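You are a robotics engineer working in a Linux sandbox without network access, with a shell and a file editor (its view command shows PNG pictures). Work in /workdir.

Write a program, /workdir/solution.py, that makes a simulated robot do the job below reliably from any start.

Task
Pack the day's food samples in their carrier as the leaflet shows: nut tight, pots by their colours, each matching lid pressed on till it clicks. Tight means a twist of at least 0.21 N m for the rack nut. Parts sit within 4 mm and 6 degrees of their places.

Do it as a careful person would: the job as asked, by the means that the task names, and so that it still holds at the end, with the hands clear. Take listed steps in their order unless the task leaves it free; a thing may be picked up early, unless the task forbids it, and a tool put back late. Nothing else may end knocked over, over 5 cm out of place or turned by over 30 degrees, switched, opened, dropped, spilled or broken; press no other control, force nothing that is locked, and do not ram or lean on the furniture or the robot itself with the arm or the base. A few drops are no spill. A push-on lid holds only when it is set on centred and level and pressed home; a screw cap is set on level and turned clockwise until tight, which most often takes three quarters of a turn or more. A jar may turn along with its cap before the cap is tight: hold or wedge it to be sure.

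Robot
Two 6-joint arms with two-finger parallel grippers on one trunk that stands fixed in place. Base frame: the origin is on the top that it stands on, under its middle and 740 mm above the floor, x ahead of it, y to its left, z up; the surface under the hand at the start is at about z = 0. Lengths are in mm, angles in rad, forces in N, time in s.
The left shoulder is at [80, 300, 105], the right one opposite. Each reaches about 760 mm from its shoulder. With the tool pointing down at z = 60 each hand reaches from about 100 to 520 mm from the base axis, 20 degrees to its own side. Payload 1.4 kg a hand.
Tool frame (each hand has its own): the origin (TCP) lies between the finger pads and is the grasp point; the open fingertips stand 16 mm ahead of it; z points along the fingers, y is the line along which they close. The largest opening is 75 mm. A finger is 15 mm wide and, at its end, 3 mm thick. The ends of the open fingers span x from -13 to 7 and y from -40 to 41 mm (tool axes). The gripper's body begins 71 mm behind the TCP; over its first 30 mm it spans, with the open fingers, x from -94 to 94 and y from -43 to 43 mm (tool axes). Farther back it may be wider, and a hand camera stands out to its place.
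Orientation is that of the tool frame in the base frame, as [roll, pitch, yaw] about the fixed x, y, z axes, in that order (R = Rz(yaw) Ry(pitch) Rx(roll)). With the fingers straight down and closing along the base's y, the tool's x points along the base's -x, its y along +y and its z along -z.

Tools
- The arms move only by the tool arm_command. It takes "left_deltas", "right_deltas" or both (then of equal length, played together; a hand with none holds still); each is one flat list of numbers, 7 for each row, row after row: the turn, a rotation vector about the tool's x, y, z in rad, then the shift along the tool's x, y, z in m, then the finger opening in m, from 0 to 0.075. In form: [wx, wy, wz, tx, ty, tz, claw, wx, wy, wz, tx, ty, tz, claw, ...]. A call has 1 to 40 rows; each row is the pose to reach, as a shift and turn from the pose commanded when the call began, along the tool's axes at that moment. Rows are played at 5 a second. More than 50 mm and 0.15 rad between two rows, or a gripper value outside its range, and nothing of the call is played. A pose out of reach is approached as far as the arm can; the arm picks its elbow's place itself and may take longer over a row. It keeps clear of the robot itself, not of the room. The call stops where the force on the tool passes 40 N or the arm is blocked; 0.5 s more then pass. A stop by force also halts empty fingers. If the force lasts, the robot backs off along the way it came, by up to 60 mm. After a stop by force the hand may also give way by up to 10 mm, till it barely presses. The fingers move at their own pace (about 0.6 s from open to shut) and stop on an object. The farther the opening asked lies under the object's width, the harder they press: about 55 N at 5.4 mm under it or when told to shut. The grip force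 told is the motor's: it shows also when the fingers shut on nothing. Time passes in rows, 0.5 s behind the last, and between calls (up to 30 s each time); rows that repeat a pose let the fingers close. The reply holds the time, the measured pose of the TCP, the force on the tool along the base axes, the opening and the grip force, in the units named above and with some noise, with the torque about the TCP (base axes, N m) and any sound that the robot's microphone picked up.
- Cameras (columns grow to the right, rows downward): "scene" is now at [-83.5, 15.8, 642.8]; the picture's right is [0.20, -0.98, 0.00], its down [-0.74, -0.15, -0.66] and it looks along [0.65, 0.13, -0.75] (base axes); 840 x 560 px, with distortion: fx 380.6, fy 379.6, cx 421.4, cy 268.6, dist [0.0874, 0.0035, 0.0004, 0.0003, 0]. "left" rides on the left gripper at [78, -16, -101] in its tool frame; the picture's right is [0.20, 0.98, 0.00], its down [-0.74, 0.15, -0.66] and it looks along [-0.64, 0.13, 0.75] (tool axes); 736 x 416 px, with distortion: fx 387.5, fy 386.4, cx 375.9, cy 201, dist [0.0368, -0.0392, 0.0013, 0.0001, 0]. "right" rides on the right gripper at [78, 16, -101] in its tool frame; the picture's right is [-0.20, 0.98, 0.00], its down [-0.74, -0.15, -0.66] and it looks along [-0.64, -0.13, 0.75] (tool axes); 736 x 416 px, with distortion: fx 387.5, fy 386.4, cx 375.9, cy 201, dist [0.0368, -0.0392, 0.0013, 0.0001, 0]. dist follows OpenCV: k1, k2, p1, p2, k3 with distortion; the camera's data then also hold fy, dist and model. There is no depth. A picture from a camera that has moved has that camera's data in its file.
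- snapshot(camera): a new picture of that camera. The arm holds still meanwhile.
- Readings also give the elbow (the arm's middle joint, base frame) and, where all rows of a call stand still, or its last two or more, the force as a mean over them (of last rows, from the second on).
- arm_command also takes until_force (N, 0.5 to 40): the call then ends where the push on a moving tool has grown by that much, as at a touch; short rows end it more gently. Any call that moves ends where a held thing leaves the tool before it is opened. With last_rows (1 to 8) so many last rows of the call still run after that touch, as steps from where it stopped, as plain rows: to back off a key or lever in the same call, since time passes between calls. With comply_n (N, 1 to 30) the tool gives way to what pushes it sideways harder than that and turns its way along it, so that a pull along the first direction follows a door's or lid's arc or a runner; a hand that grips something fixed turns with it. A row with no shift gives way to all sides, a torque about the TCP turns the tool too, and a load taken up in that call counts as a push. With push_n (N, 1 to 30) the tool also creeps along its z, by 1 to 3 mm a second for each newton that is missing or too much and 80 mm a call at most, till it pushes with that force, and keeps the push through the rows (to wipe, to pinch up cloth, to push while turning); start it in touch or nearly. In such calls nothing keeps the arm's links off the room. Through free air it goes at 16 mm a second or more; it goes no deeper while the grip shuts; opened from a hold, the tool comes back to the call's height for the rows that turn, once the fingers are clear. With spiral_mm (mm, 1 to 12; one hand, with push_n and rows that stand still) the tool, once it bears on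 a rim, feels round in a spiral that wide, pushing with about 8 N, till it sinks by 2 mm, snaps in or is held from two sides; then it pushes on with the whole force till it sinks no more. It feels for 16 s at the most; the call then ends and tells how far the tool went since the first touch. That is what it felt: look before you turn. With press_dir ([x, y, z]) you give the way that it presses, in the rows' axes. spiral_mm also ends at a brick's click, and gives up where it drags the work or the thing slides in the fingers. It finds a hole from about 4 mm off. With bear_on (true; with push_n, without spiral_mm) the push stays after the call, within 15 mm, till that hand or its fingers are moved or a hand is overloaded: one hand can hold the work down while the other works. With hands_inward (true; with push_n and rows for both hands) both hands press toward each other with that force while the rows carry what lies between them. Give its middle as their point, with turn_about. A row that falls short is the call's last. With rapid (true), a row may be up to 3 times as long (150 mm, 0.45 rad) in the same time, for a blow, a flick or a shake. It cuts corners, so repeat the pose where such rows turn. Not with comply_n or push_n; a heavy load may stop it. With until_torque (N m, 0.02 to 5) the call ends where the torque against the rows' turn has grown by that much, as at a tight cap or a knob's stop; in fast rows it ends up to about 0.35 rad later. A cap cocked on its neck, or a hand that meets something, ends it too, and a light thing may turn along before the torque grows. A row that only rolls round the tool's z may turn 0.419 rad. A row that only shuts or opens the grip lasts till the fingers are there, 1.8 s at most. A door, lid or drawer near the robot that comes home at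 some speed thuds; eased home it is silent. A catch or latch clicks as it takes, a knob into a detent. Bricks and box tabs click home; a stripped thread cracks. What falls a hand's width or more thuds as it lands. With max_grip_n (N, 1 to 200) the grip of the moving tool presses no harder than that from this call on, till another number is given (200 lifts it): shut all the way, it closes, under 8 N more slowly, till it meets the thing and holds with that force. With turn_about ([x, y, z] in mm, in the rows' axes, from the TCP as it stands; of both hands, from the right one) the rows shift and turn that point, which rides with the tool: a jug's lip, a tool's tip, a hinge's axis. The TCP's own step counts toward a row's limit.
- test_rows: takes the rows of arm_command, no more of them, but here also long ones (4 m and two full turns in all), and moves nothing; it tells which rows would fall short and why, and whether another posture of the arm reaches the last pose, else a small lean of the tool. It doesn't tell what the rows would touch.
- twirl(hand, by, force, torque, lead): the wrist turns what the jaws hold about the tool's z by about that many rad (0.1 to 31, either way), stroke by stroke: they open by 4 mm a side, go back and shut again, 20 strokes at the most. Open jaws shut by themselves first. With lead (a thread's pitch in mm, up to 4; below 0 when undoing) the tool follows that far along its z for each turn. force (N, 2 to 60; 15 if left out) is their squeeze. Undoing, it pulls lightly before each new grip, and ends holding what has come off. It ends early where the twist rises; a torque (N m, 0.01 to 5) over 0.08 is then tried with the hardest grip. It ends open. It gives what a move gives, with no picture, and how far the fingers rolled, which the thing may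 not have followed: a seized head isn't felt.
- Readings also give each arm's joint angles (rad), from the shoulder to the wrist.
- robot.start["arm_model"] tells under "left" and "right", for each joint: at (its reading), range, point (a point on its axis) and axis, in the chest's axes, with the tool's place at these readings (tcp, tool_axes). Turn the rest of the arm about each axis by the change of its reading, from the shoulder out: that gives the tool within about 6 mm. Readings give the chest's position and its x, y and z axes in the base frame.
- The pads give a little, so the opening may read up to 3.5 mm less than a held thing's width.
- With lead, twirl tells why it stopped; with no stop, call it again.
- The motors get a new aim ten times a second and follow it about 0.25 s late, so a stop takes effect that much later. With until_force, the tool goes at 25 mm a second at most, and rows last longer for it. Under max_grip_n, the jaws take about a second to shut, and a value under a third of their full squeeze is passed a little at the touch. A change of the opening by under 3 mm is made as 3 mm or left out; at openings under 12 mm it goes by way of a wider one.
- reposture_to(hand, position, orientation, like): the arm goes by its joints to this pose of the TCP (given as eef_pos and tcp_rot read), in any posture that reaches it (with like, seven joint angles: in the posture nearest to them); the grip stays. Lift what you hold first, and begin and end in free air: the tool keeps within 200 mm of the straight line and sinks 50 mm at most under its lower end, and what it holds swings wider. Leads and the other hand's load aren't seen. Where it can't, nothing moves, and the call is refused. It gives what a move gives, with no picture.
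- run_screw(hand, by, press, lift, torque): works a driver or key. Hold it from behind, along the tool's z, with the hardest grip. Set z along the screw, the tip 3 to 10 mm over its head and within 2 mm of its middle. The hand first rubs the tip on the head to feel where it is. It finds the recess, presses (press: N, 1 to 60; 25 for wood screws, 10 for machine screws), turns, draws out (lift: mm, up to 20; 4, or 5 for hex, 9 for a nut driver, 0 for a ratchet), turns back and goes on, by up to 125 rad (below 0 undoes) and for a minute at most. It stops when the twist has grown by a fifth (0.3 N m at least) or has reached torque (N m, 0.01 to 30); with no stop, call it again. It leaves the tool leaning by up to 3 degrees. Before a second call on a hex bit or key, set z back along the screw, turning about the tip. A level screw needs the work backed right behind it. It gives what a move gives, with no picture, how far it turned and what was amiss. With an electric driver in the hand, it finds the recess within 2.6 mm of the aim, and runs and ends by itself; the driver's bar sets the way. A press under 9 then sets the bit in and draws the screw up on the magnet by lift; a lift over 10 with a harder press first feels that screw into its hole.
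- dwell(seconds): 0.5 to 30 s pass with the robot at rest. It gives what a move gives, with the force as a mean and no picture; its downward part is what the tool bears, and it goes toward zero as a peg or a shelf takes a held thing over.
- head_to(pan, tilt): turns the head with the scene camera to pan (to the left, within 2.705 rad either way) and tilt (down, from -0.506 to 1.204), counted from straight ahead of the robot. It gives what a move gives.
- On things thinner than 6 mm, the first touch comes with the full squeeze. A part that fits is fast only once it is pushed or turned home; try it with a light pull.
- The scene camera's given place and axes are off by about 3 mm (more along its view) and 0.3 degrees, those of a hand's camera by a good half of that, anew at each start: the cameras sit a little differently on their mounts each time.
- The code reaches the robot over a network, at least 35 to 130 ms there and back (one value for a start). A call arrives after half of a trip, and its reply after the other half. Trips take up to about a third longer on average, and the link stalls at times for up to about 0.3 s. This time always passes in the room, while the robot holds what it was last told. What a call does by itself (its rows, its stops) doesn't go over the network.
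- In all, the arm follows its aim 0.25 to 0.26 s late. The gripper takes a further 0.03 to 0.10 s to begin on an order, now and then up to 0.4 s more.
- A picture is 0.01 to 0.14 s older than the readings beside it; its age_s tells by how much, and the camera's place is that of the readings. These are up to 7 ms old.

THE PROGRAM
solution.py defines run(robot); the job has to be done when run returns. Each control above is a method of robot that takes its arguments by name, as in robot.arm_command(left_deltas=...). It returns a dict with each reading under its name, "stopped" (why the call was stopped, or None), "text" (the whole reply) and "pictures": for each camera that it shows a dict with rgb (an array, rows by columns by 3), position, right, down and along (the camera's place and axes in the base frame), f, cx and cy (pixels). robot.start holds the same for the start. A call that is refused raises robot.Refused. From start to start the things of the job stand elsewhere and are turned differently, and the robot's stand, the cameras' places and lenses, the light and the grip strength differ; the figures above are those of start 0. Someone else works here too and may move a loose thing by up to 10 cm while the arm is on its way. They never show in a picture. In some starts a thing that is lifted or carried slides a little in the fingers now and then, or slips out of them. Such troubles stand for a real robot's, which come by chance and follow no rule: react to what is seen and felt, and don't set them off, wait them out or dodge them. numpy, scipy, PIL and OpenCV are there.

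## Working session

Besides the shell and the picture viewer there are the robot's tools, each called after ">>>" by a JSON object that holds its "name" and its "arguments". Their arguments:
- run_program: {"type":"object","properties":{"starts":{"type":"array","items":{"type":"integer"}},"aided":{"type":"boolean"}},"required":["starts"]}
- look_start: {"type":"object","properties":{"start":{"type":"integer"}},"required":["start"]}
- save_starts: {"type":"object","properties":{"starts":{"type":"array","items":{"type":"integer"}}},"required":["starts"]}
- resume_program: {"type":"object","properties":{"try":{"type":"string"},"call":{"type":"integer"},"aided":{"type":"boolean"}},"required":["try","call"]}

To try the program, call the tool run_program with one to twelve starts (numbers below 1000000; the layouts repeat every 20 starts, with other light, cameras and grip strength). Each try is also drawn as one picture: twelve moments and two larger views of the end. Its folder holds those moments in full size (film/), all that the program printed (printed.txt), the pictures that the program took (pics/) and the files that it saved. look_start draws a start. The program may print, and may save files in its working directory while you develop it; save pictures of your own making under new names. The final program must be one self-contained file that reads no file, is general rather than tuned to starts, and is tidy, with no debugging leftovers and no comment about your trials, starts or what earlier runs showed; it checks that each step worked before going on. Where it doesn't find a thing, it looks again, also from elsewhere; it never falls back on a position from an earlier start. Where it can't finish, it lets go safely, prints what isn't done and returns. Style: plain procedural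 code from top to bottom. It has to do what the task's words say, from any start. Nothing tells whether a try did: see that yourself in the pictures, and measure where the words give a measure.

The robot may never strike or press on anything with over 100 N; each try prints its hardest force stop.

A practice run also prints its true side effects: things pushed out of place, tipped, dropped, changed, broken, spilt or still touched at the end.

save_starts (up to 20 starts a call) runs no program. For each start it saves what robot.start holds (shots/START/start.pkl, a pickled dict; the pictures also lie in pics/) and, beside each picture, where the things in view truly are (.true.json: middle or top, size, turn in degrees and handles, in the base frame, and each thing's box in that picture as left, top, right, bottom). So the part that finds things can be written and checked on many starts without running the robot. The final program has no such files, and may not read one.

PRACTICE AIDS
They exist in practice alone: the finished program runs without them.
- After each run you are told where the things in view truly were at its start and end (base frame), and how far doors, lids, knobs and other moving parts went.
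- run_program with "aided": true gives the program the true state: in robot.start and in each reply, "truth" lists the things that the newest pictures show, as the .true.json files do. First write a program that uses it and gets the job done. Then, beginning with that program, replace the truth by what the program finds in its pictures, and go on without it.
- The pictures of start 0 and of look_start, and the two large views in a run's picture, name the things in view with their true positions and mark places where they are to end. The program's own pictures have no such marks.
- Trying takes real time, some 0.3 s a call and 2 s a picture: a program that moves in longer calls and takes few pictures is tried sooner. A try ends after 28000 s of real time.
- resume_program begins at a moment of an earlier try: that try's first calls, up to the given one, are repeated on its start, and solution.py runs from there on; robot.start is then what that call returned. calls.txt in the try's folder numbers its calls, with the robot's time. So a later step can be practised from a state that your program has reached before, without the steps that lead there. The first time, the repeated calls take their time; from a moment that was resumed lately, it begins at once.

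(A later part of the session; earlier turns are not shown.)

```bash
cd /workdir && cat src/f_plan.py
```

```text
# --------------------------------------------------------------------------------------- planning

# How each kind is held.  tips: the fingertips' least height over its foot; pad: how far behind them it is gripped;
# entry: how high over its seat it may first touch; give: how far it may be tipped there; sway: and on the way.
HOLDS = {
    'pack': Record(width=50.0, top=22, tips=8.5, pad=7.5, opening=68, squeeze=50, entry=40, give=8 * DEG, sway=30 * DEG),
    'rack': Record(width=21.8, top=41, tips=9.5, pad=14.5, opening=46, squeeze=60, entry=55, give=0, sway=20 * DEG),
    'nut': Record(width=26.9, top=14, tips=2.0, pad=6.0, opening=42, squeeze=40, entry=7, give=0, sway=30 * DEG),
    'pot': Record(width=45.5, top=66, tips=35.5, pad=14.5, opening=62, squeeze=25, entry=23, give=4 * DEG, sway=12 * DEG),
    'lid': Record(width=50.1, top=12, tips=1.5, pad=5.5, opening=64, squeeze=30, entry=7, give=0, sway=30 * DEG),
}
# The table as a map of heights: its corner, the size of a cell, and the margins kept round things, with the cost of each.
MAP_CORNER, MAP_CELL, MAP_SHAPE = np.array([-200, -760]), 2, (480, 760)
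MARGINS, MARGIN_COSTS = (2, 5, 8, 12), np.array([10, 3, 1, .3])
GOOD_COST, HOPELESS_COST = 6, 45
# Points of the right hand that the robot keeps this far from that arm's shoulder.
BULGES, SHOULDER_GAP = np.array([(75, 20, -77), (82, 13, -106), (-2, 49, -45), (-2, -49, -45)]), 61
# Farther from its foot than this, an arm is too soft to press well.
PRESSING_REACH = 500


def map_cells(points):
    return np.clip(np.rint((points[..., :2] - MAP_CORNER) / MAP_CELL), 0, np.subtract(MAP_SHAPE, 1)).astype(np.int32)


def paint(heights, corners, height):
    cv2.fillConvexPoly(heights, cv2.convexHull(np.ascontiguousarray(map_cells(corners)[:, ::-1])), float(height))


def height_map(some_bodies):
    heights = np.zeros(MAP_SHAPE, np.float32)
    parts = [apply(T, part.corners) for T, solids in some_bodies for part in solids]
    for corners in sorted(parts, key=lambda corners: corners[:, 2].max()):
        paint(heights, corners, corners[:, 2].max())
    return heights


def map_surroundings():
    """Heights to keep above outside the job's own things: baskets beside them, the leaflet behind them."""
    corners = np.vstack([apply(T, part.corners) for T, solids in bodies() for part in solids])
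    outside = np.ones(MAP_SHAPE, np.uint8)
    paint(outside, np.vstack([corners] + [arm.foot[:3, 3] for arm in world.arms]), 0)
    beside = np.clip(4 * (MAP_CELL * cv2.distanceTransform(outside, cv2.DIST_L2, 3) - 12), 0, 105)
    behind = 6 * (MAP_CORNER[0] + MAP_CELL * np.arange(MAP_SHAPE[0]) - corners[:, 0].max() - 15)
    return np.float32(np.maximum(beside, behind[:, None]))


def other_arm(arm):
    return world.right if arm is world.left else world.left


def terrain(arm, skip=()):
    """Maps of heights for a hand to keep above: things with each margin, surroundings, own shoulder, other posts."""
    things = height_map(bodies(skip))
    shoulder = height_map([(arm.foot, [drum(74, 0, 125), drum(56, 0, 165)])])
    posts = height_map([(np.eye(4), [drum(55, 0, 700)]), (other_arm(arm).foot, [drum(110, 0, 450)])])
    disks = [cv2.getStructuringElement(cv2.MORPH_ELLIPSE, (2 * round(margin / MAP_CELL) + 1,) * 2) for margin in MARGINS]
    maps = [cv2.dilate(things, disk) + .3 * margin for disk, margin in zip(disks, MARGINS)]
    return np.dstack(maps + [world.surroundings, shoulder, posts])


def hand_points(openings, thing=None, T=None):
    """Points all over the hand at each of the openings, and over a thing that it holds at T, in the tool's frame."""
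    finger = np.vstack([FINGER_SKIN + (0, opening / 2, 0) for opening in openings])
    load = [apply(T, skin(SOLIDS[thing.kind]))] if thing else []
    return np.vstack([finger, finger * (1, -1, 1), HAND_SKIN[HAND_SKIN[:, 2] > -136]] + load)


def intrusion(maps, poses, points):
    """How far points, at each of several poses, reach down into each map."""
    points = apply(poses, points)
    cells = map_cells(points)
    depths = (maps[cells[..., 0], cells[..., 1]] - np.float32(points[..., 2:])).max(1)
    return Record(things=depths[:, :-3], around=depths[:, -3], room=depths[:, :-1].max(1), posts=depths[:, -1])


def arc(arm, start, goal, tuck):
    """Tool poses from start to goal round the arm's foot, drawn in by tuck, turning the way that the wrist can."""
    (a0, r0), (a1, r1) = bearing(arm, start[:3, 3]), bearing(arm, goal[:3, 3])
    turn = a1 - a0 + wrap(heading_of(goal) - a1) - wrap(heading_of(start) - a0)
    rest = twist_of(inv(start) @ pose(turn=-turn * UP) @ goal)[3:]
    count = (abs(a1 - a0) * max(r0, r1) + abs(r1 - r0) + 2 * abs(tuck)) / 20 + (abs(turn) + norm(rest)) / .15
    share = np.linspace(0, 1, int(count) + 2)
    eased = (1 - np.cos(np.pi * share)) / 2
    reach = np.maximum(r0 + share * (r1 - r0) - tuck * np.sin(np.pi * share), min(r0, r1, 200))
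    poses = pose(turn=np.outer(eased * turn, UP)) @ pose_of((0, 0, 0), start[:3, :3]) @ pose(turn=np.outer(eased, rest))
    poses[:, :3, 3] = arm.foot[:3, 3] + reach[:, None] * spoke(a0 + eased * (a1 - a0))
    poses[:, 2, 3] = start[2, 3] + share * (goal[2, 3] - start[2, 3])
    return poses


def route(arm, start, goal, points, maps):
    """The tool's way from start to goal: straight up, across above all that is near, straight down."""
    ways = []
    for tuck in (0, 45, 90):
        across = level = arc(arm, start, goal, tuck)
        for _ in range(3):
            depths = intrusion(maps, across, points)
            heights = across[:, 2, 3] + np.maximum(depths.room + 10, 0)
            heights = np.minimum(np.maximum.accumulate(np.r_[heights[1:], 0]).clip(heights[0]),
                                 np.maximum.accumulate(np.r_[0, heights[:-1]][::-1])[::-1].clip(heights[-1]))
            across, tips = within_reach(arm, raised(level, heights - level[:, 2, 3]))
        up, down = (np.arange(0, height - end[2, 3], 12) for height, end in ((heights[0], start), (heights[-1], goal)))
        poses = np.concatenate([raised(start, up[1:]), across, raised(goal, down[::-1])])
        cost = 3 * tips.max() + heights.max() / 100 + tuck / 200 + np.sum(depths.posts > 0)
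        ways.append(Record(poses=poses, tip=tips.max(), cost=cost))
    return min(ways, key=lambda way: way.cost)


def travel(arm, goal):
    """Take the hand, and what it holds, to a pose or as near to it as the joints allow."""
    points = hand_points([max(arm.opening, arm.width)], arm.held, arm.held and arm.held.T)
    goal = within_reach(arm, goal[None])[0][0]
    drive(arm, joint_path(arm, route(arm, where(arm), goal, points, terrain(arm, [arm.held])).poses))
    if not arm.tracked:
        take_command(arm, arm.command)


def grasps(thing):
    """The ways to hold a thing, as poses of the tool in its frame, each with its cost; the best come first.

    Low things may also be taken near their top, for where the tray's rim leaves no room beside them.
    """
    hold = HOLDS[thing.kind]
    shifts = np.arange(-54, 55, 6) if thing.kind == 'pack' else [0]
    headings = np.arange(0, 180, 15) * DEG if thing.kind == 'rack' else [0]
    lifts = (0, 6) if hold.tips < 6 else [0]
    ways = []
    for lean, shift, heading, lift in itertools.product(np.arange(-30, 41, 5) * DEG, shifts, headings, lifts):
        tips, pad = hold.tips + lift + 5.4 * abs(np.sin(lean)), hold.pad - lift / 2
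        grasp = tool_pose((shift, 0, tips + pad * np.cos(lean)), heading, lean) @ pose((0, 0, pad - 16.5))
        cost = 3 * abs(lean) + abs(shift) / 60 + max(abs(shift) - 36, 0) / 8
        ways.append((grasp, cost + lift / 4 + max(6.5 - hold.top + tips, 0) ** 2 / 2))
    return sorted(ways, key=lambda way: way[1])


def seat_on(parent, T):
    """A place for a thing: the pose T on another thing, or in the room."""
    return Record(parent=parent, T=T)


def place_of(seat):
    return where(seat.parent) @ seat.T


def on_pot(seat):
    return seat.parent is not None and seat.parent.kind == 'pot'


def turned(thing, place, grasp):
    """The tool's poses that hold a thing at a place, turned every way in which the thing is the same."""
    return place @ pose(turn=np.outer(np.arange(0, 2 * np.pi - .01, SYMMETRY.get(thing.kind, 15 * DEG)), UP)) @ grasp


def tool_for(thing, place, grasp, heading):
    """The one of those poses that comes nearest to a heading."""
    turn = heading - heading_of(place @ grasp)
    if thing.kind in SYMMETRY:
        turn -= wrap(turn, SYMMETRY[thing.kind])
    return place @ pose(turn=turn * UP) @ grasp


def shoulder_room(arm, poses):
    """How much nearer to the arm's own shoulder the robot would let the hand come, on its way down to each pose."""
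    ways = np.array([raised(poses, height) for height in range(0, 101, 20)])
    links = chain(arm, np.nan_to_num(readings_for(arm, ways)))
    gaps = apply(links[6], BULGES * (1, -arm.side, 1)) - links[1][..., None, :3, 3]
    return np.hypot(norm(gaps[..., :2], axis=-1), np.maximum(gaps[..., 2], 0)).min((0, 2)) - SHOULDER_GAP


def pose_costs(arm, poses, clear, give, points, maps):
    """How poorly each tool pose suits the joints and the room, from the height clear down; failures tell, too."""
    tips = [within_reach(arm, raised(poses, height))[1] for height in (0, clear, clear + RUN_UP)]
    q = np.nan_to_num(readings_for(arm, raised(poses, clear)))
    costs = np.where(tips[1] > give, np.inf, 30 * tips[0] + 15 * tips[1] + 8 * tips[2])
    costs += 6 * np.clip(.2 - slack(arm, q), 0, .2) + .3 * np.abs(q[:, 5]) + 3 * np.maximum(.3 - q[:, 2], 0)
    costs += max(bearing(arm, poses[0, :3, 3])[1] - 440, 0) / 60 + np.maximum(14 - shoulder_room(arm, poses), 0) ** 2 / 25
    for failed in world.failures:
        costs += 3 * np.exp(-np.sum((twist_of(inv(failed) @ poses) / spread(20, 20)) ** 2, 1))
    some = np.isfinite(costs)
    depths = intrusion(maps, poses[some], points)
    costs[some] += (depths.things > 0) @ MARGIN_COSTS
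    costs[some] += (3, .06, 1) @ np.maximum([depths.things[:, 0], depths.around, depths.posts], 0)
    return costs


def choose_plan(thing, seat):
    """The best arm, grasp and headings to take a thing to a seat; None if there is none."""
    hold, plans = HOLDS[thing.kind], []
    maps = {arm.name: terrain(arm, [thing]) for arm in world.arms}
    for (grasp, cost), arm, opening in itertools.product(grasps(thing), world.arms, (hold.opening, hold.width + 7)):
        cost += .25 * (hold.opening - opening)
        if on_pot(seat):
            cost += max(bearing(arm, place_of(seat)[:3, 3])[1] - PRESSING_REACH, 0) / 6
        limit = min([plan.cost + 1 for plan in plans] + [HOPELESS_COST]) - cost
        if limit < 0 or bearing(arm, where(thing)[:3, 3])[1] > 620:
            continue
        points = hand_points(np.arange(opening, hold.width, -6))
        picks, puts = turned(thing, where(thing), grasp), turned(thing, place_of(seat), grasp)
        pick_costs = pose_costs(arm, picks, hold.top - hold.tips + 6, 12 * DEG, points, maps[arm.name])
        if pick_costs.min() > limit:
            continue
        put_costs = pose_costs(arm, puts, hold.entry + 5, hold.give, points, maps[arm.name])
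        for pick, put in itertools.product(np.argsort(pick_costs)[:2], np.argsort(put_costs)[:2]):
            if pick_costs[pick] + put_costs[put] < limit:
                plans.append(Record(thing=thing, arm=arm, grasp=grasp, opening=opening, seat=seat, pick=picks[pick],
                                    put=puts[put], cost=cost + pick_costs[pick] + put_costs[put]))
    for plan in sorted(plans, key=lambda plan: plan.cost)[:20]:
        points = hand_points([hold.width], thing, inv(plan.grasp))
        plan.way = route(plan.arm, plan.pick, raised(plan.put, hold.entry + 5), points, maps[plan.arm.name])
        if plan.way.tip <= hold.sway:
            return plan
    return None
```

```bash
cd /workdir && cat src/h_job.py
```

```text
# --------------------------------------------------------------------------------------- handling

def pick_up(plan):
    """Grip a thing as planned."""
    arm, thing, hold = plan.arm, plan.thing, HOLDS[plan.thing.kind]
    clear = hold.top - hold.tips + 8

    def aim():
        return tool_for(thing, where(thing), plan.grasp, heading_of(plan.pick))

    def check():
        for other in keep_track(arm.camera, thing):
            raise Setback(f'the {other.name} has moved')

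    park(other_arm(arm))
    arm.opening = plan.opening
    travel(arm, raised(aim(), clear + RUN_UP))
    check()
    rehearse(arm, aim, clear, clear, 4, check)
    rehearse(arm, aim, clear, 0, 2, check)
    set_fingers(arm, 0, hold.squeeze)
    if not -5 < arm.width - hold.width < .8:
        loosen(thing, spread(5, 3))
        raise Setback(f'the fingers did not close on the {thing.name} alone')
    plan.origin = seat_on(None, where(thing))
    world.vacated.append(Record(kind=thing.kind, seat=plan.origin))
    attach(thing, arm)
    loosen(thing, spread(1.5, 1))
    arm.held, arm.plan, thing.not_at = thing, plan, []


def check_hold(arm):
    """Feel whether the fingers still hold their thing."""
    thing = arm.held
    if arm.width < HOLDS[thing.kind].width / 3:
        arm.held = None
        lose(thing, f'the {thing.name} slipped out')


def carry_over(arm, seat, heading):
    """Bring the held thing over a seat, and rehearse the way down; returns the tool's pose at the seat."""
    thing, entry = arm.held, HOLDS[arm.held.kind].entry

    def aim():
        return tool_for(thing, place_of(seat), inv(thing.T), heading)

    def check():
        check_hold(arm)
        loosen(thing, spread(.3, .2))
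        if seat.parent is None:
            look(arm.camera)
        elif any(other is world.carrier for other in keep_track(arm.camera, world.carrier)):
            raise Setback('the carrier has moved')
        elif tilt_of(arm.plan.grasp @ thing.T) > 9 * DEG:
            raise Setback(f'the {thing.name} has swung in the fingers')

    travel(arm, raised(aim(), entry + 5 + RUN_UP))
    check()
    rehearse(arm, aim, entry + 12, entry + 12, 6, check)
    rehearse(arm, aim, entry + 5, entry + 5, 1.2, check)
    return aim()


def lower_in(arm, T):
    """Lower the tool to T, never far beyond where it has got to; returns the height that is left."""
    left, before = where(arm)[2, 3] - T[2, 3], np.inf
    while 1.5 < left < before - 2:
        drive(arm, joint_path(arm, raised(T, np.linspace(left, max(left - 12, -2.5), 4)[1:])))
        left, before = where(arm)[2, 3] - T[2, 3], left
    return left


def slant_in(arm, T):
    """Slip a pack between the carrier's high walls: the near end first, and up to its wall to make room for the far end."""
    place = T @ arm.held.T
    far = np.sign(place[:3, 0] @ (place - arm.foot)[:3, 3])
    x, slant, z = np.array([(0, 0, 53), (4, 5, 53), (4, 5, 47), (4, 5, 41), (0, 5, 40), (-3, 5, 39), (-3, 5, 39),
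                            (-3, 2.5, 35.5), (-3, 0, 32), (0, 0, 28)]).T
    poses = pose(np.c_[far * x, 0 * x, z], np.outer(-far * slant * DEG, (0, 1, 0)))
    drive(arm, joint_path(arm, place @ poses @ inv(arm.held.T)))


def jiggle(arm, T, radius):
    """Circle and twist a little while bearing lightly on what is in the way, so that the held thing drops in.

    The touch pushes the soft arm aside, so the circle's middle is set off the other way.
    """
    now = where(arm)[:3, 3]
    middle = np.r_[T[:2, 3] - np.clip(now[:2] - T[:2, 3], -5, 5), now[2] - 5]
    angles = np.linspace(0, 2 * np.pi, 13)
    sizes = np.minimum(np.minimum(angles, angles[::-1]), 1)
    twists = np.sin(2 * angles) * (.7 * DEG * radius if arm.held.kind in SYMMETRY else 0)
    poses = pose(turn=np.outer(twists, UP)) @ pose_of((0, 0, 0), T[:3, :3])
    poses[:, :3, 3] = middle + radius * sizes[:, None] * spoke(angles)
    drive(arm, joint_path(arm, poses))


def set_down(arm, seat, heading):
    """Set the held thing on a seat; tells whether it went all the way."""
    entry = HOLDS[arm.held.kind].entry
    T = carry_over(arm, seat, heading)
    if arm.held.kind == 'pack' and seat.parent is world.carrier:
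        slant_in(arm, T)
    else:
        come_down(arm, T, entry + 5, max(entry - 10, -2))
    left, radius, near = lower_in(arm, T), 2, np.clip(entry / 5, 2.5, 5)
    while left > near and radius <= 4:
        jiggle(arm, T, radius)
        left, before = lower_in(arm, T), left
        radius = 2 if left < before - 8 else radius + 2
    check_hold(arm)
    return left <= near


def press_home(arm):
    """Press the held lid on, ever harder, till it is heard to click."""
    lid, q, point = arm.held, arm.q.copy(), where(arm.held)[:3, 3]
    try:
        for force in range(12, 37, 4):
            if press(arm, q, point, force)[arm.name + '_force'][2] > 30 or world.snaps > arm.plan.snaps:
                break
    except Setback as setback:
        print(setback)
    press(arm, q, point, 0)
    lid.clicked = world.snaps > arm.plan.snaps
    return lid.clicked


def let_go(arm, parent):
    """Open the fingers, rise clear of the thing and see where it stays."""
    thing, hold = arm.held, HOLDS[arm.held.kind]
    play(arm, [arm.q + arm.trim])
    set_fingers(arm, arm.plan.opening)
    attach(thing, parent)
    loosen(thing, spread(1.5, 1))
    arm.held = None
    shift_up(arm, hold.top - hold.tips + 25)
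    see_where_it_stays(arm, thing)


def move(plan):
    """Take a thing to its seat as planned."""
    arm, thing = plan.arm, plan.thing
    world.failures.append(plan.pick)  # a pose counts as failed till it has worked
    pick_up(plan)
    world.failures[-1], plan.snaps = plan.put, world.snaps
    for _ in range(3):
        if set_down(arm, plan.seat, heading_of(plan.put)) and (not on_pot(plan.seat) or press_home(arm)):
            let_go(arm, plan.seat.parent)
            world.failures.pop()
            return
    raise Setback(f'the {thing.name} will not go home')


def put_back(arm):
    """Set the held thing down where it was taken from."""
    set_down(arm, arm.plan.origin, heading_of(arm.plan.pick))
    let_go(arm, None)


def back_off():
    """After a setback: let go of what is only touched, and raise the hands that are low."""
    for arm in world.arms:
        try:
            if arm.held:
                check_hold(arm)
        except Setback as setback:
            print(setback)
        try:
            if not arm.held and arm.opening == 0:
                set_fingers(arm, min(max(arm.width + 14, 42), 75))
            if where(arm)[2, 3] < 140:
                shift_up(arm, min(140 - where(arm)[2, 3], 50))
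        except Setback as setback:
            print(setback)


# ---------------------------------------------------------------------------------------- the nut

TIGHT = .21  # N m
THREAD_PITCH = 1.25
# Where the tool grips the nut, at any height of it on the thread.
NUT_GRIP = 103 * UP


def plan_strokes():
    """The arm, the lean and the row of headings that give the longest easy stroke round the stud."""
    stud, ways = apply(where(world.carrier), [NUT_GRIP])[0], []
    for arm, lean in itertools.product(world.arms, np.arange(0, 26, 5) * DEG):
        direction, distance = bearing(arm, stud)
        headings = direction + np.arange(102, -103, -6) * DEG
        poses = tool_pose(stud, headings, lean)
        fits = slack(arm, readings_for(arm, raised(poses, 6))) > .08
        fits &= intrusion(terrain(arm, [world.nut]), poses, hand_points([HOLDS['nut'].opening])).around < 0
        for good, run in itertools.groupby(range(len(fits)), fits.__getitem__):
            run = list(run)
            ways += [(len(run) - 40 * lean - distance / 50, arm, lean, headings[run])] * bool(good and len(run) > 5)
    if not ways:
        raise Setback('the nut is out of reach')
    return max(ways, key=lambda way: way[0])[1:]


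def resists(twists):
    """Whether the latest twists lie well over TIGHT beyond the wrist's friction; they dip where the fingers slip."""
    friction = np.median(twists[:-4][:12]) if len(twists) > 8 else .1
    return len(twists) > 1 and np.mean(sorted(twists[-4:])[-2:]) - friction > TIGHT + .12


def tighten():
    """Turn the nut down, stroke by stroke, till it resists."""
    nut, hold = world.nut, HOLDS['nut']
    arm, lean, headings = plan_strokes()

    def aim(heading=headings[0]):
        return tool_pose(apply(where(world.carrier), [NUT_GRIP])[0], heading, lean)

    def check():
        if any(other is world.carrier for other in keep_track(arm.camera, world.carrier)):
            raise Setback('the carrier has moved')

    park(other_arm(arm))
    arm.opening = hold.opening
    travel(arm, raised(aim(), 32 + RUN_UP))
    check()
    rehearse(arm, aim, 32, 32, 3, check)
    come_down(arm, aim(), 32, 0)
    for _ in range(int(9 * 2 * np.pi / np.ptp(headings)) + 1):
        set_fingers(arm, 0, 45)
        if abs(arm.width - hold.width) > 3:
            raise Setback('the fingers missed the nut')
        parts = 1 if nut.T[2, 3] > TUBE_TOP + 1.6 else len(headings) // 3
        for part in np.array_split(headings[1:], parts):
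            nut.twists.append(drive(arm, joint_path(arm, aim(part)))[arm.name + '_ft_torque'][2])
            if resists(nut.twists):
                break
        play(arm, [arm.q + arm.trim])
        set_fingers(arm, hold.opening)
        nut.T[2, 3] = max(nut.T[2, 3] - THREAD_PITCH * (headings[0] - part[-1]) / (2 * np.pi), TUBE_TOP)
        loosen(nut, spread((0, 0, .3), 0))
        loosen(world.carrier, spread((1, 1, 0), (0, 0, 1)))
        if resists(nut.twists):
            shift_up(arm, 40)
            check()
            nut.tight = nut.T[2, 3] < TUBE_TOP + 2.5
            return
        drive(arm, joint_path(arm, aim(headings[::-1])))
        check()
    raise Setback('the nut keeps turning')


# ---------------------------------------------------------------------------------------- the job

def sits(thing, seat):
    """Whether a thing is on a seat, well within the 4 mm and 6 degrees that are allowed."""
    T = inv(seat.T) @ relate(thing, seat.parent)[0]
    turn = wrap(yaw_of(T), SYMMETRY[thing.kind]) if thing.kind in SYMMETRY else 0
    return (thing.found and thing.parent is seat.parent and (thing.kind != 'lid' or thing.clicked)
            and norm(T[:2, 3]) < 3.5 and T[2, 3] < 3.5 and np.hypot(tilt_of(T), turn) < 5 * DEG)


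def still_open(pairs):
    """The pairs of a thing and a seat for it of which neither is done with."""
    done = [(thing, seat) for thing, seat in pairs if sits(thing, seat)]
    return [(thing, seat) for thing, seat in pairs if not any(thing is a or seat is b for a, b in done)]


def next_plan(pairs):
    """The first good plan for one of the pairs; else one that sets a thing where it is easier to take; else any."""
    plans = []
    for thing, seat in pairs:
        plans += filter(None, [choose_plan(thing, seat)])
        if plans and plans[-1].cost < GOOD_COST:
            return plans[-1]
    for thing, seat in pairs:
        others = [where(other)[:3, 3] for other in world.things[1:-1] if other.found]
        for spot in (spot.seat for spot in world.vacated if spot.kind == thing.kind):
            if spot.T[2, 3] < 15 and norm(others - spot.T[:3, 3], axis=1).min() > 2 * HALF_WIDTH[thing.kind] + 5:
                first = choose_plan(thing, spot)
                before, thing.T = thing.T, inv(where(thing.parent)) @ spot.T
                second = first and choose_plan(thing, seat)
                thing.T = before
                if second:
                    first.cost += second.cost + 2
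                    plans.append(first)
    if not plans:
        raise Setback(f'there is no way to bring the {pairs[0][0].name} to its place')
    return min(plans, key=lambda plan: plan.cost)


def stow(pairs):
    """Do one step of the leaflet, given the pairs of a thing and a seat that it may take; tells whether it is done."""
    for _ in range(6 + 3 * len(pairs)):
        try:
            for arm in world.arms:
                if arm.held:
                    put_back(arm)
            if not still_open(pairs):
                break
            keep_track(world.scene)
            for thing in [world.carrier] + [thing for thing, _ in still_open(pairs)]:
                if not thing.found:
                    find(thing)
            world.surroundings = np.minimum(world.surroundings, map_surroundings())
            move(next_plan(still_open(pairs)))
        except Setback as setback:
            print(setback)
            back_off()
    return not still_open(pairs)


def far_first(pairs, arm):
    """Far seats come first, so that the hand needn't reach over what it has set down."""
    return sorted(pairs, key=lambda pair: -bearing(arm, place_of(pair[1])[:3, 3])[1])


def screw_on():
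    """Set the nut on the stud and tighten it; tells whether it is tight."""
    for _ in range(4):
        if world.nut.tight or not stow([(world.nut, seat_on(world.carrier, pose(THREAD_START * UP)))]):
            break
        try:
            tighten()
        except Setback as setback:
            print(setback)
            back_off()
    return world.nut.tight


def pack_carrier():
    """Follow the leaflet; returns the names of the steps that are not done."""
    carrier = world.carrier
    pockets = [seat_on(carrier, pose((0, y, FLOOR_TOP))) for y in (-POCKET_Y, POCKET_Y)]
    packs = far_first([(pack, pocket) for pocket in pockets for pack in world.packs], world.left)
    rack = [(world.rack, seat_on(carrier, pose(WALL_TOP * UP)))]
    pots = far_first([(world.pots[colour], seat_on(carrier, pose((a * HOLE_X, b * HOLE_Y, PACK_TOP))))
                      for colour, (a, b) in CORNERS.items()], world.right)
    lids = [(world.lids[pot.colour], seat_on(pot, pose(LID_REST * UP))) for pot, _ in pots]
    steps = [('the cold packs', packs), ('the rack', rack), ('the nut', None), ('the pots', pots), ('the lids', lids)]
    for number, (_, pairs) in enumerate(steps):
        if not (stow(pairs) if pairs else screw_on()):
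            return [name for name, _ in steps[number:]]
    for arm in world.arms:
        park(arm)
    shows = look(world.scene).shows
    for lid, _ in lids:
        if shows[lid.name] is False:
            see_where_it_stays(min(world.arms, key=lambda arm: bearing(arm, where(lid)[:3, 3])[1]), lid)
    return ['the lids'] if still_open(lids) else []


def run(robot):
    try:
        get_bearings(robot)
        undone = pack_carrier()
    except Setback as setback:
        undone = [f'the job ({setback})']
    for arm in world.arms:
        try:
            if arm.held:
                put_back(arm)
            park(arm)
        except Setback as setback:
            undone.append(f'clearing the {arm.name} hand ({setback})')
    print('Not done: ' + ', '.join(undone) if undone else 'The carrier is packed.')
```

```bash
cd /workdir && cat src/b_shapes.py src/g_find.py
```

```text
# ----------------------------------------------------------------------------------------- shapes

# The corner of the carrier (signs of x and y) that bears each colour's label.
CORNERS = {'red': (-1, 1), 'blue': (1, 1), 'green': (-1, -1), 'yellow': (1, -1)}
HOLE_X, HOLE_Y = 46.1, 40.1
PIN_X, PIN_TOP, STUD_TOP = 89.2, 63.7, 105.0
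FLOOR_TOP, PACK_TOP, WALL_TOP, TUBE_TOP, THREAD_START = 10.0, 32.0, 50.0, 91.0, 98.5
POCKET_Y, LID_REST = 40.0, 60.0
HALF_WIDTH = {'tray': 110.0, 'carrier': 95.0, 'pack': 25.0, 'rack': 67.5, 'nut': 14.0, 'pot': 22.8, 'lid': 25.05}
REST_HEIGHT = {'tray': 0.0, 'carrier': 0.0, 'pack': 4.0, 'rack': 12.0, 'nut': 4.0, 'pot': 4.0, 'lid': 4.0}
# The turn after which a thing looks the same again; round things have none.
SYMMETRY = {'tray': np.pi, 'carrier': 2 * np.pi, 'pack': np.pi, 'rack': np.pi}

# How the colour steps across an outline, from outside to inside; 'any' takes every step.
STEPS = {'any': (0, 0, 0), 'light': (1, 1, 1), 'dark': (-1, -1, -1), 'ice': (-.8, .1, .7),
         'red': (1, -.5, -.5), 'green': (-.5, 1, -.5), 'blue': (-.7, -.1, .8), 'yellow': (.5, .5, -1)}
STEP_NAMES = list(STEPS)
STEP_WEIGHTS = unit(list(STEPS.values()))
HUES = {'red': 4 * DEG, 'yellow': 49 * DEG, 'green': 128 * DEG, 'blue': -138 * DEG, 'ice': -159 * DEG,
        'food': 52 * DEG}


def outline_points(points, along, outward, step):
    """Rows of an outline: the point, the way along the outline, the way out of it, the colour step."""
    points, along, outward = np.broadcast_arrays(points, unit(along), np.asarray(outward, float))
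    return np.c_[points, along, outward, np.full(len(points), STEP_NAMES.index(step))]


def line(a, b, outward, step, count):
    way = np.subtract(b, a)
    return outline_points(a + way * (np.arange(count)[:, None] + .5) / count, way, outward, step)


def rectangle(xs, ys, z, step, count_x, count_y):
    (x0, x1), (y0, y1) = sorted(xs), sorted(ys)
    return np.vstack([line((x0, y0, z), (x1, y0, z), (0, -1, 0), step, count_x),
                      line((x0, y1, z), (x1, y1, z), (0, 1, 0), step, count_x),
                      line((x0, y0, z), (x0, y1, z), (-1, 0, 0), step, count_y),
                      line((x1, y0, z), (x1, y1, z), (1, 0, 0), step, count_y)])


def circle(centre, radius, step, count, near=None, far=None, outward=None):
    """A level circle: all of it, or only the half near to a point, or the half far from it."""
    angle = np.arange(count) * 2 * np.pi / count
    spoke = np.c_[np.cos(angle), np.sin(angle), np.zeros(count)]
    rows = outline_points(centre + radius * spoke, np.cross(UP, spoke), spoke if outward is None else outward, step)
    for eye, side in ((near, 1), (far, -1)):
        if eye is not None:
            rows = rows[side * np.sum(unit(eye[:2] - rows[:, :2]) * spoke[:, :2], 1) > .15]
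    return rows


def flanks(x, radius, z0, z1, step, count, eye):
    """The two straight sides of an upright cylinder, as seen from eye."""
    middle = np.arctan2(eye[1], eye[0] - x)
    half = np.arccos(min(1, radius / max(np.hypot(eye[1], eye[0] - x), 1)))
    spokes = [np.array([np.cos(a), np.sin(a), 0]) for a in (middle - half, middle + half)]
    return np.vstack([line((x, 0, z0) + radius * s, (x, 0, z1) + radius * s, s, step, count) for s in spokes])


def carrier_outline(eye):
    parts = [rectangle((a * 80.3, a * 98.2), (b * 52.3, b * 94.2), 50.3, colour, 4, 9)
             for colour, (a, b) in CORNERS.items()]
    for a in (-1, 1):
        parts += [line((a * 100, -50, 50.3), (a * 100, 50, 50.3), (a, 0, 0), 'any', 8),
                  line((a * 77.5, -50, 50.3), (a * 77.5, 50, 50.3), (-a, 0, 0), 'any', 8),
                  line((-75, a * 95, 25), (75, a * 95, 25), (0, a, 0), 'any', 10),
                  line((-75, a * 86, 25), (75, a * 86, 25), (0, -a, 0), 'any', 10),
                  line((a * 58.3, -11, 21), (a * 58.3, 11, 21), (-a, 0, 0), 'any', 3),
                  flanks(a * PIN_X, 4, 52, 62, 'any', 3, eye),
                  circle((a * PIN_X, 0, 50.3), 4, 'any', 8, near=eye),
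                  circle((a * PIN_X, 0, PIN_TOP), 3, 'any', 8, far=eye)]
    return parts + [flanks(0, 4, 20, 102, 'any', 12, eye), circle((0, 0, STUD_TOP), 3, 'any', 10, far=eye),
                    circle((0, 0, FLOOR_TOP), 4, 'any', 10, near=eye)]


def pack_outline(eye):
    parts = [rectangle((x - 4, x + 4), (-18, 18), 22, 'light', 1, 7) for x in (-60.2, 0, 60.2)]
    rounding = 5.3
    for side, half, length, count in (((0, 1, 0), 25, 70, 18), ((0, -1, 0), 25, 70, 18),
                                      ((1, 0, 0), 76, 19, 6), ((-1, 0, 0), 76, 19, 6)):
        along = np.cross(UP, side)
        axis = np.multiply(side, half - rounding) + UP * (22 - rounding if eye @ side < half else rounding)
        outward = unit(np.cross(along, eye - axis))
        outward *= np.sign(outward @ side)
        middle = axis + rounding * outward
        parts.append(line(middle - length * along, middle + length * along, outward, 'ice', count))
    return parts


def finger_outline(width):
    parts = []
    for side in (-1, 1):
        for a, b, outward, count in (((6, 3.36, 12), (6, 6.89, -8), (0, 1, 0), 10),
                                     ((6, 10.29, -18), (6, 20.34, -42), (0, 1, 0), 10),
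                                     ((-17.75, .05, 2), (-52.33, 2.4, -36), (-1, -1, 0), 16),
                                     ((5, .9, 16.87), (5, 1.7, 16.87), (0, 0, 1), 2)):
            ends = (np.array([a, b]) + (0, width / 2, 0)) * (1, side, 1)
            parts.append(line(*ends, np.multiply(outward, (1, side, 1)), 'dark', count))
    return parts


def band_shows(eye):
    """Whether the coloured band round a pot can be made out; from straight above it can't."""
    return norm(eye[:2]) - 23 > .15 * (eye[2] - 46)


def outline(thing, eye):
    """The edges that a thing shows to an eye at this place of the thing's own frame."""
    colour, close = thing.colour, norm(eye) < 400
    if thing.kind == 'carrier':
        parts = carrier_outline(eye)
    elif thing.kind == 'fingers':
        parts = finger_outline(thing.parent.width)
    elif thing.kind == 'pack':
        parts = pack_outline(eye)
    elif thing.kind == 'tray':
        parts = [line((a * 110, -130, z), (a * 110, 130, z), (a, 0, 0), 'dark', 24)
                 for a in (-1, 1) for z in [2 if a * eye[0] > 110 else 9]]
        parts += [line((-95, a * 145, z), (95, a * 145, z), (0, a, 0), 'dark', 18)
                  for a in (-1, 1) for z in [2 if a * eye[1] > 145 else 9]]
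    elif thing.kind == 'rack':
        parts = [circle((a * HOLE_X, b * HOLE_Y, 4.4), 23.5, 'any', 24) for a, b in CORNERS.values()]
        parts += [circle((a * PIN_X, 0, 4.4), 4.7, 'any', 8) for a in (-1, 1)]
        parts += [rectangle((-100, 100), (-67.5, 67.5), 4.4, 'any', 20, 14), circle((0, 0, 41), 10.9, 'any', 16),
                  circle((0, 0, 41), 4.6, 'dark', 10), circle((0, 0, 4.4), 10.9, 'dark', 16, near=eye),
                  flanks(0, 10.9, 6, 38, 'dark', 5, eye)]
    elif thing.kind == 'pot':
        parts = [circle((0, 0, 62.2), 21, 'any' if close else 'yellow', 36, far=eye)]
        if band_shows(eye):
            parts += [flanks(0, 22.8, 39, 53, colour, 3, eye),
                      circle((0, 0, 38.3), 22.8, colour, 36, near=eye, outward=-UP),
                      circle((0, 0, 56), 22.8, colour if close else 'any', 36, near=eye, outward=UP)]
        if close:
            parts += [circle((0, 0, 66), 22.5, 'any', 28, far=eye),
                      circle((0, 0, 0), 20.2, 'any', 28, near=eye, outward=-UP)]
        else:
            parts += [circle((0, 0, 64), 21, 'yellow', 36, near=eye)]
    elif thing.kind == 'lid':
        parts = [circle((0, 0, 12), 25.05, colour, 48, far=eye), circle((0, 0, 12), 25.05, 'any', 36, near=eye),
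                 circle((0, 0, 0), 25.05, colour if close else 'any', 48, near=eye, outward=-UP),
                 flanks(0, 25.05, 2, 10, colour, 2, eye)]
    else:
        parts = [circle((0, 0, 14), 14, 'any', 36), circle((0, 0, 14), 4.1, 'dark', 12),
                 circle((0, 0, 0), 14, 'dark', 36, near=eye, outward=-UP)]
    rows = np.vstack(parts)
    rows[:, 3:6] *= np.sign(np.sum(np.cross(rows[:, 3:6], rows[:, 6:9]) * (eye - rows[:, :3]), 1))[:, None]
    return rows


def patches(thing, eye):
    """Points of a thing whose hue is known, and those hues."""
    if thing.kind == 'carrier':
        spots = [((a * x, b * y, 50.3), colour) for colour, (a, b) in CORNERS.items()
                 for x, y in ((89, 58), (85, 73), (93, 73), (89, 88))]
    elif thing.kind == 'pack':
        spots = [((x, y, 22), 'ice') for x in (-69, -45, -15, 15, 45, 69) for y in (-14, 14)]
    elif thing.kind == 'lid':
        spots = [((*spot[:2], 12), thing.colour) for spot in circle((0, 0, 0), 18, 'any', 12)]
    elif thing.kind == 'pot':
        spots = [(spot[:3], 'food') for spot in circle((0, 0, 62.2), 12, 'any', 6)]
        if band_shows(eye):
            spots += [(spot[:3], thing.colour) for spot in circle((0, 0, 46), 22.8, 'any', 20, near=eye)]
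    else:
        spots = []
    return np.array([spot for spot, _ in spots]).reshape(-1, 3), np.array([HUES[hue] for _, hue in spots])


def solid(points):
    """The convex hull of these points."""
    hull = ConvexHull(np.array(list(points), float))
    return Record(planes=np.unique(hull.equations.round(6), axis=0), corners=hull.points,
                  faces=hull.points[hull.simplices])


def skin(solids):
    """Points all over the surface of solids, some 6 mm apart."""
    points = []
    for face in np.vstack([part.faces for part in solids]):
        n = int(norm(face - np.roll(face, 1, 0), axis=1).max() / 5) + 1
        points.append(np.array([(i, j, n - i - j) for i in range(n + 1) for j in range(n + 1 - i)]) / n @ face)
    points = np.vstack(points)
    return np.vstack([points[np.unique(points // 6, axis=0, return_index=True)[1]]] + [part.corners for part in solids])


def block(xs, ys, zs):
    return solid(itertools.product(xs, ys, zs))


def drum(radius, z0, z1, x=0):
    return solid(np.vstack([circle((x, 0, z), radius * 1.02, 'any', 12)[:, :3] for z in (z0, z1)]))


SOLIDS = {
    'tray': [block((a * 106, a * 110), (-145, 145), (0, 10)) for a in (-1, 1)]
            + [block((-110, 110), (a * 141, a * 145), (0, 10)) for a in (-1, 1)],
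    'carrier': [block((a * 77.5, a * 100), (-95, 95), (0, WALL_TOP)) for a in (-1, 1)]
               + [block((-78, 78), (a * 86, a * 95), (0, 25)) for a in (-1, 1)]
               + [drum(4, WALL_TOP, PIN_TOP, a * PIN_X) for a in (-1, 1)]
               + [drum(4, 0, STUD_TOP), block((-100, 100), (-95, 95), (0, FLOOR_TOP))],
    'pack': [solid(point for x, y, z in ((76, 25, (4, 18)), (72, 21, (0, 22)))
                   for point in itertools.product((-x, x), (-y, y), z))],
    'rack': [block((-100, 100), (-67.5, 67.5), (0, 4.4)), drum(10.9, 0, 41)],
    'nut': [drum(14, 0, 14)],
    'pot': [drum(21, 0, 62.2)],
    'lid': [drum(25.05, 0, 12)],
}

# Cuts through a finger, from its tip up: tool z, the span in x, the span in y outward from the pad.
FINGER_CUTS = ((16.5, (-5.4, 5.4), (0, 2.6)), (-12, (-31, 6), (0, 7.8)), (-52, (-67, 6.5), (0, 24.5)),
               (-64, (-78, 7), (0, 24.5)))
FINGER_SOLIDS = [solid((x, y, z) for z, xs, ys in pair for x in xs for y in ys)
                 for pair in zip(FINGER_CUTS, FINGER_CUTS[1:])]
# The gripper's rail, its motor and the camera on its stalk: spans in the tool's x, y and z.
HAND_BLOCKS = (((-94, 8), (-62, 62), (-100, -64)), ((-80, -8), (-36, 36), (-200, -100)),
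               ((8, 60), (-24, 24), (-135, -95)), ((60, 96), (-36, 36), (-135, -84)))
HAND_SOLIDS = [block(*spans) for spans in HAND_BLOCKS]
FINGER_SKIN, HAND_SKIN = skin(FINGER_SOLIDS), skin(HAND_SOLIDS)


# ---------------------------------------------------------------------------------------- finding

def park(arm):
    """Swing an arm aside, out of the head's view and the other arm's way."""
    goal = ready_pose(arm, arm.side)
    if norm(where(arm)[:3, 3] - goal[:3, 3]) > 60:
        travel(arm, goal)


def hover(arm, point, turn):
    """Point a hand's camera at a point, from a safe height and a place clear of the surroundings."""
    direction, distance = bearing(arm, point)
    backs = np.minimum(np.arange(100, 281, 30), distance - 200)
    leans = np.maximum((backs - 100) / 300, -.3) + max(distance - 400, 0) / 500
    goals = tool_pose((*point[:2], 170) - np.outer(backs, spoke(direction + turn)), direction + turn, leans)
    goals, tips = within_reach(arm, goals)
    depths = intrusion(terrain(arm, [arm.held]), goals, hand_points([arm.opening]))
    costs = np.max([depths.room + 10, depths.posts, np.zeros(len(goals))], 0) + 10 * tips
    if costs.min() < 60:
        travel(arm, goals[costs.argmin()])


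def look_at(arm, point, turn):
    hover(arm, point, turn)
    return look(arm.camera)


def take_stock(view, things):
    """Give up on those things that a picture shows not to be where they were taken to be, and look for them in it."""
    for thing in things:
        thing.found &= view.shows.get(thing.name) is not False
    for thing in things:
        if not thing.found:
            search(view, thing, lift=.5)


def steady_look(camera, moved):
    """Look with a hand's camera while the head sees nothing move; else a move would be put down to the arm's errors."""
    while len(moved) < 5:
        view, moves = take_picture(camera), keep_track(world.scene)
        if not moves:
            return take_in(view)
        moved += moves
    raise Setback('the cameras disagree')


def survey():
    """Raise the hands, find all things from the head, and learn each arm's errors from a few views of them."""
    for arm in world.arms:
        take_command(arm, joints_for(arm, inv(arm.foot) @ ready_pose(arm, 0.0)))
        drive(arm, [arm.command + (arm.side, 0, 0, 0, 0, 0)])
    for _ in range(2):
        view = look(world.scene)
        take_stock(view, world.things[:-1])
        if all(thing.found for thing in world.things[:-1]):
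            break
    groups = ([world.rack, *world.packs], [*world.lids.values(), *world.pots.values(), world.nut], [world.carrier])
    places = [[where(thing)[:3, 3] for thing in group if thing.found] for group in groups]
    if not all(places):
        raise Setback('the parts are not in sight')
    middles = [np.mean(some, 0) for some in places]
    search(view, world.tray, middles[1], 70, lift=.5)
    world.surroundings, moved = map_surroundings(), []
    for arm in world.arms:
        own = np.argmin([bearing(arm, middle)[1] for middle in middles[:2]])
        for number, turn in ((2, 0), (own, .6), (own, -.6), (2, .6), (2, -.6)):
            hover(arm, middles[number], turn)
            view = steady_look(arm.camera, moved)
            if number == own:
                take_stock(view, groups[own])
        park(arm)
    for thing in world.things[:-1]:
        if not thing.found:
            find(thing)
    if not world.tray.found:
        search(look(world.scene), world.tray, middles[1], 70, lift=.5)
    world.surroundings = map_surroundings()


def get_bearings(robot):
    """Set up and survey, from scratch again if that goes wrong."""
    for _ in range(3):
        set_up(robot)
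        try:
            return survey()
        except Setback as setback:
            print(setback)
    raise Setback('the work place cannot be made out')


def find(thing):
    """Look for a thing that has been lost: from the head, and then all over the table with the hands' cameras."""
    for arm in world.arms:
        park(arm)
    if search(look(world.scene), thing):
        return
    last = where(thing)[:3, 3]
    points = [np.array([x, y, 0.0]) for x in (190, 380) for y in (-300, -100, 100, 300)]
    for point in [last] * int(last[0] > 90) + sorted(points, key=lambda point: norm(point - last)):
        arm = min(world.arms, key=lambda arm: bearing(arm, point)[1])
        park(other_arm(arm))
        if any(search(look_at(arm, point, turn), thing) for turn in (.4, -.4)):
            return
    thing.not_at = []
    raise Setback(f'the {thing.name} is nowhere to be seen')


def lose(thing, why):
    """Give up on where a thing is, so that it is looked for anew."""
    attach(thing, None)
    thing.found = False
    raise Setback(why)


def is_missed(view, thing):
    """Whether a picture misses a thing at its place, going by the thing and by all that stands on it."""
    answers = [view.shows.get(other.name) for other in world.things if stands_on(other, thing)]
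    return not view.shows[thing.name] and answers.count(False) > answers.count(True)


def keep_track(camera, needed=None):
    """Take a picture, find again the loose things that it misses, and return those that have moved.

    It is a setback if the needed thing is gone.
    """
    places = [(thing, where(thing)[:3, 3]) for thing in world.things[:-1]
              if thing.found and (thing.parent is None or thing is needed)]
    view = look(camera)
    for thing, place in places:
        if is_missed(view, thing) and not search(view, thing, place, 130) and thing is needed:
            thing.not_at.append(place[:2])
            if not search(look(world.scene), thing, place, 130):
                lose(thing, f'the {thing.name} has gone')
    return [thing for thing, place in places if norm(where(thing)[:3, 3] - place) > 12]


def see_where_it_stays(arm, thing):
    """Find a thing again that has just been let go, from other sides if need be."""
    if look(arm.camera).shows[thing.name]:
        return
    for turn in (0, .7, -.7):
        loosen(thing, spread(3, 4))
        if look_at(arm, where(thing)[:3, 3], turn).shows[thing.name]:
            return
    lose(thing, f'the {thing.name} did not stay')
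```

```bash
cd /workdir && cat src/c_filter.py
```

```text
# ------------------------------------------------------------------------------------- kinematics

JOINT_AXES = np.array([(0, 0, 1), (0, 1, 0), (0, 1, 0), (0, 1, 0), (1, 0, 0), (0, 0, 1)], float)
# How far each joint trails its command through friction.
LAGS = np.array([6.5, 17, 14, 12, 13, 13]) * 1e-3
# How hard each joint pulls toward its command, in N m a rad.
STIFFNESS = np.array([80, 80, 80, 10, 10, 10])
LINK_MASSES = np.array([0, .7, 1.2, .9, .4, .8, .3])


def chain(arm, q):
    """The poses of the six joints and of the tool, in the frame of the arm's foot, for one set of angles or many."""
    turns = np.insert(JOINT_AXES * np.asarray(q)[..., None], 6, 0, axis=-2)
    return np.array(list(itertools.accumulate(np.moveaxis(pose(arm.links, turns), -3, 0), np.matmul)))


def joints_for(arm, T):
    """The joint angles that put the tool at T (in the frame of the arm's foot); NaN if out of reach."""
    upper, fore, wrist = arm.links[2:5, 2]
    R = T[..., :3, :3]
    x, y, z = np.moveaxis(T[..., :3, 3] - R @ arm.links[6], -1, 0)
    swing = np.arctan2(y, x)
    cos, sin = np.cos(swing)[..., None], np.sin(swing)[..., None]
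    ahead, across = cos * R[..., 0, :] + sin * R[..., 1, :], cos * R[..., 1, :] - sin * R[..., 0, :]
    pitch = np.arctan2(ahead[..., 2], R[..., 2, 2]) % (2 * np.pi)
    out = np.hypot(x, y) - arm.links[1, 0] - wrist * np.sin(pitch)
    high = z - arm.links[1, 2] - wrist * np.cos(pitch)
    bend = (out ** 2 + high ** 2 - upper ** 2 - fore ** 2) / (2 * upper * fore)
    elbow = np.arccos(np.where(np.abs(bend) < 1, bend, np.nan))
    shoulder = np.arctan2(out, high) - np.arctan2(fore * np.sin(elbow), upper + fore * np.cos(elbow))
    return np.stack([swing, shoulder, elbow, pitch - shoulder - elbow, -np.arcsin(across[..., 2]),
                     np.arctan2(across[..., 0], across[..., 1])], -1)


def joint_twists(links):
    """How each joint moves what it carries, as twists in the frame that the links are given in."""
    axes = np.einsum('jab,jb->ja', links[:6, :3, :3], JOINT_AXES)
    return np.vstack([np.cross(links[:6, :3, 3], axes).T, axes.T])


def weight_torques(arm, q, masses):
    """The torques (N m) on the joints from masses (kg) at the joints and at the tool."""
    links = chain(arm, q)
    places, axes = links[:, :3, 3], joint_twists(links)[3:].T
    moments = np.cross(places[None] - places[:6, None], -9.8e-3 * UP) * masses[:, None]
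    return np.einsum('jmk,jk,jm->j', moments, axes, np.triu(np.ones((6, 7))))


def error_terms(arm, q, play):
    """How the true joint angles differ from those read: by an offset, play in the gears, bending and drift."""
    return np.hstack([np.eye(6), np.diag(play), np.diag(weight_torques(arm, q, LINK_MASSES)), np.eye(6)])


# ----------------------------------------------------------------------------------------- filter

DRIFT = 1.2e-3


def add_unknowns(sigmas):
    first = len(world.cov)
    world.cov = block_diag(world.cov, np.diag(np.square(sigmas)))
    return slice(first, len(world.cov))


def spread(mm, degrees):
    """Standard deviations of a twist; each part is one number, or three for x, y and z."""
    return np.r_[np.broadcast_to(mm, 3), np.broadcast_to(degrees, 3) * DEG]


def add_frame(kind, parent, T, sigmas, **more):
    """A frame whose pose on its parent is unknown by a twist of the given spread."""
    frame = Record(kind=kind, parent=parent, T=T, columns=add_unknowns(sigmas), **more)
    world.frames.append(frame)
    return frame


def locate(frame):
    """A frame's pose in the room, and the twist by which each unknown moves it."""
    if frame is None:
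        return np.eye(4), np.zeros((6, len(world.cov)))
    T, slopes = locate(frame.parent)
    if frame.kind == 'hand':
        terms = error_terms(frame, frame.q, frame.play)
        links = T @ chain(frame, frame.q + terms @ frame.errors)
        slopes[:, frame.columns] += joint_twists(links) @ terms
        return links[6], slopes
    T = T @ frame.T
    slopes[:, frame.columns] += adjoint(T)
    return T, slopes


def where(frame):
    return locate(frame)[0]


def relate(frame, viewer):
    """A frame's pose in another, and the twist in its own axes by which each unknown moves it there."""
    (T, slopes), (V, viewer_slopes) = locate(frame), locate(viewer)
    return inv(V) @ T, adjoint(inv(T)) @ (slopes - viewer_slopes)


def correct(frame, viewer, T, information, pull=np.zeros(6)):
    """Take in a measured pose T of a frame in another, with the information and the rest of pull about T."""
    taken = np.zeros(len(world.cov))
    for _ in range(3):
        now, H = relate(frame, viewer)
        gain = world.cov @ H.T @ inv(np.eye(6) + information @ H @ world.cov @ H.T)
        total = gain @ (pull + information @ (H @ taken - twist_of(inv(T) @ now)))
        for other in world.frames:
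            other.T = other.T @ nudge((total - taken)[other.columns])
        for arm in world.arms:
            arm.errors += (total - taken)[arm.columns]
        taken = total
    cov = world.cov - gain @ information @ H @ world.cov
    world.cov = (cov + cov.T) / 2


def assume(frame, parent, T, sigmas):
    """Take in that a frame is at T on another, within the given spread."""
    correct(frame, parent, T, np.diag(1 / np.square(sigmas)))


def loosen(frame, sigmas):
    """Allow that a frame has moved by about this much."""
    world.cov[frame.columns, frame.columns] += np.diag(np.square(sigmas))


def attach(thing, parent):
    """From now on the thing moves with this parent: a hand, another thing, or None for the room."""
    thing.T, H = relate(thing, parent)
    change = np.eye(len(world.cov))
    change[thing.columns] = H
    world.cov = change @ world.cov @ change.T
    thing.parent = parent


def stands_on(frame, other):
    """Whether a frame is the other one or moves with it."""
    return frame is other or frame is not None and stands_on(frame.parent, other)


def note_joints(arm, q):
    """Take in new joint readings; the farther the arm has gone, the more of its drift is new."""
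    kept = np.exp(-norm(q - arm.q) / .6 - np.abs(q - arm.q) / .3)
    drift = slice(arm.columns.stop - 6, arm.columns.stop)
    arm.errors[-6:] *= kept
    world.cov[drift] *= kept[:, None]
    world.cov[:, drift] *= kept
    world.cov[drift, drift] += np.diag(DRIFT ** 2 * (1 - kept ** 2))
    arm.q = q


def read_pose(reply, name):
    return pose(reply[name + '_eef_pos'], Rotation.from_euler('xyz', reply[name + '_tcp_rot']).as_rotvec())


def camera_pose(picture):
    return pose_of(picture['position'], np.transpose([picture['right'], picture['down'], picture['along']]))


def add_arm(start, name):
    """An arm's record: its build from the robot's own model, its unknown errors and its camera."""
    model = {key: np.array(value, float) for key, value in start['arm_model'][name].items()}
    used = np.ptp(model['range'], axis=1) > 0
    points, axes = model['point'][used] + start['chest position'], model['axis'][used]
    tool = pose_of(model['tcp'] + start['chest position'], model['tool_axes'].T)
    wrist = points[5] + axes[5] * ((points[4] - points[5]) @ axes[5])
    foot = pose(points[0] * (1, 1, 0))
    links = np.array([(0, 0, 0), (norm((points[1] - points[0])[:2]), 0, points[1, 2]),
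                      UP * norm(points[2] - points[1]), UP * norm(points[3] - points[2]),
                      UP * norm(wrist - points[3]), (0, 0, 0), -apply(inv(tool), [wrist])[0]])
    arm = Record(kind='hand', name=name, foot=foot, links=links, errors=np.zeros(24), play=np.zeros(6),
                 parent=add_frame('foot', None, foot, spread((5, 5, 3), (.8, .8, 2))), held=None,
                 width=start[name + '_width'], opening=75.0, side=np.sign(foot[1, 3]))
    arm.columns = add_unknowns(np.r_[np.full(6, 3 * DEG), np.full(6, 1.5e-3), np.full(6, 1.5e-3), np.full(6, DRIFT)])
    arm.errors[6:12] = -1.5e-3
    home = joints_for(arm, inv(foot) @ tool)
    signs = np.sign(np.sum(joint_twists(chain(arm, home))[3:].T * axes, 1))
    arm.limits = np.sort(home[:, None] + signs[:, None] * (model['range'][used] - model['at'][used, None]), 1)
    arm.q = joints_for(arm, inv(foot) @ read_pose(start, name))
    arm.command = arm.q.copy()
    arm.mount = inv(read_pose(start, name)) @ camera_pose(start['pictures'][name])
    arm.camera = add_frame('camera', arm, arm.mount, spread((1.5, 1.5, 2), .2), name=name)
    arm.fingers = add_frame('fingers', arm, np.eye(4), np.zeros(6), name='fingers', colour=None)
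    arm.trim, arm.tracked = np.array([0, -6e-3, -2e-3, 0, 0, 0]), False
    arm.solids = [drum(46, -20, length + 30) for length in links[2:5, 2]]
    return arm


def add_thing(kind, name, colour=None):
    thing = add_frame(kind, None, np.eye(4), np.zeros(6), name=name, colour=colour, found=False, not_at=[],
                      clicked=False, tight=False, twists=[])
    world.things.append(thing)
    return thing


def set_up(robot):
    vars(world).clear()
    vars(world).update(robot=robot, cov=np.zeros((0, 0)), frames=[], things=[], vacated=[], failures=[], snaps=0,
                       random=np.random.default_rng(0))
    world.left, world.right = world.arms = [add_arm(robot.start, name) for name in ('left', 'right')]
    world.head = add_frame('head', None, camera_pose(robot.start['pictures']['scene']), np.zeros(6))
    world.scene = add_frame('camera', world.head, np.eye(4), spread((2.5, 2.5, 4), .3), name='scene')
    world.carrier, world.rack = add_thing('carrier', 'carrier'), add_thing('rack', 'rack')
    world.packs = [add_thing('pack', f'cold pack {number}') for number in (1, 2)]
    world.lids = {colour: add_thing('lid', f'{colour} lid', colour) for colour in CORNERS}
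    world.pots = {colour: add_thing('pot', f'{colour} pot', colour) for colour in CORNERS}
    world.nut, world.tray = add_thing('nut', 'nut'), add_thing('tray', 'pot tray')
```

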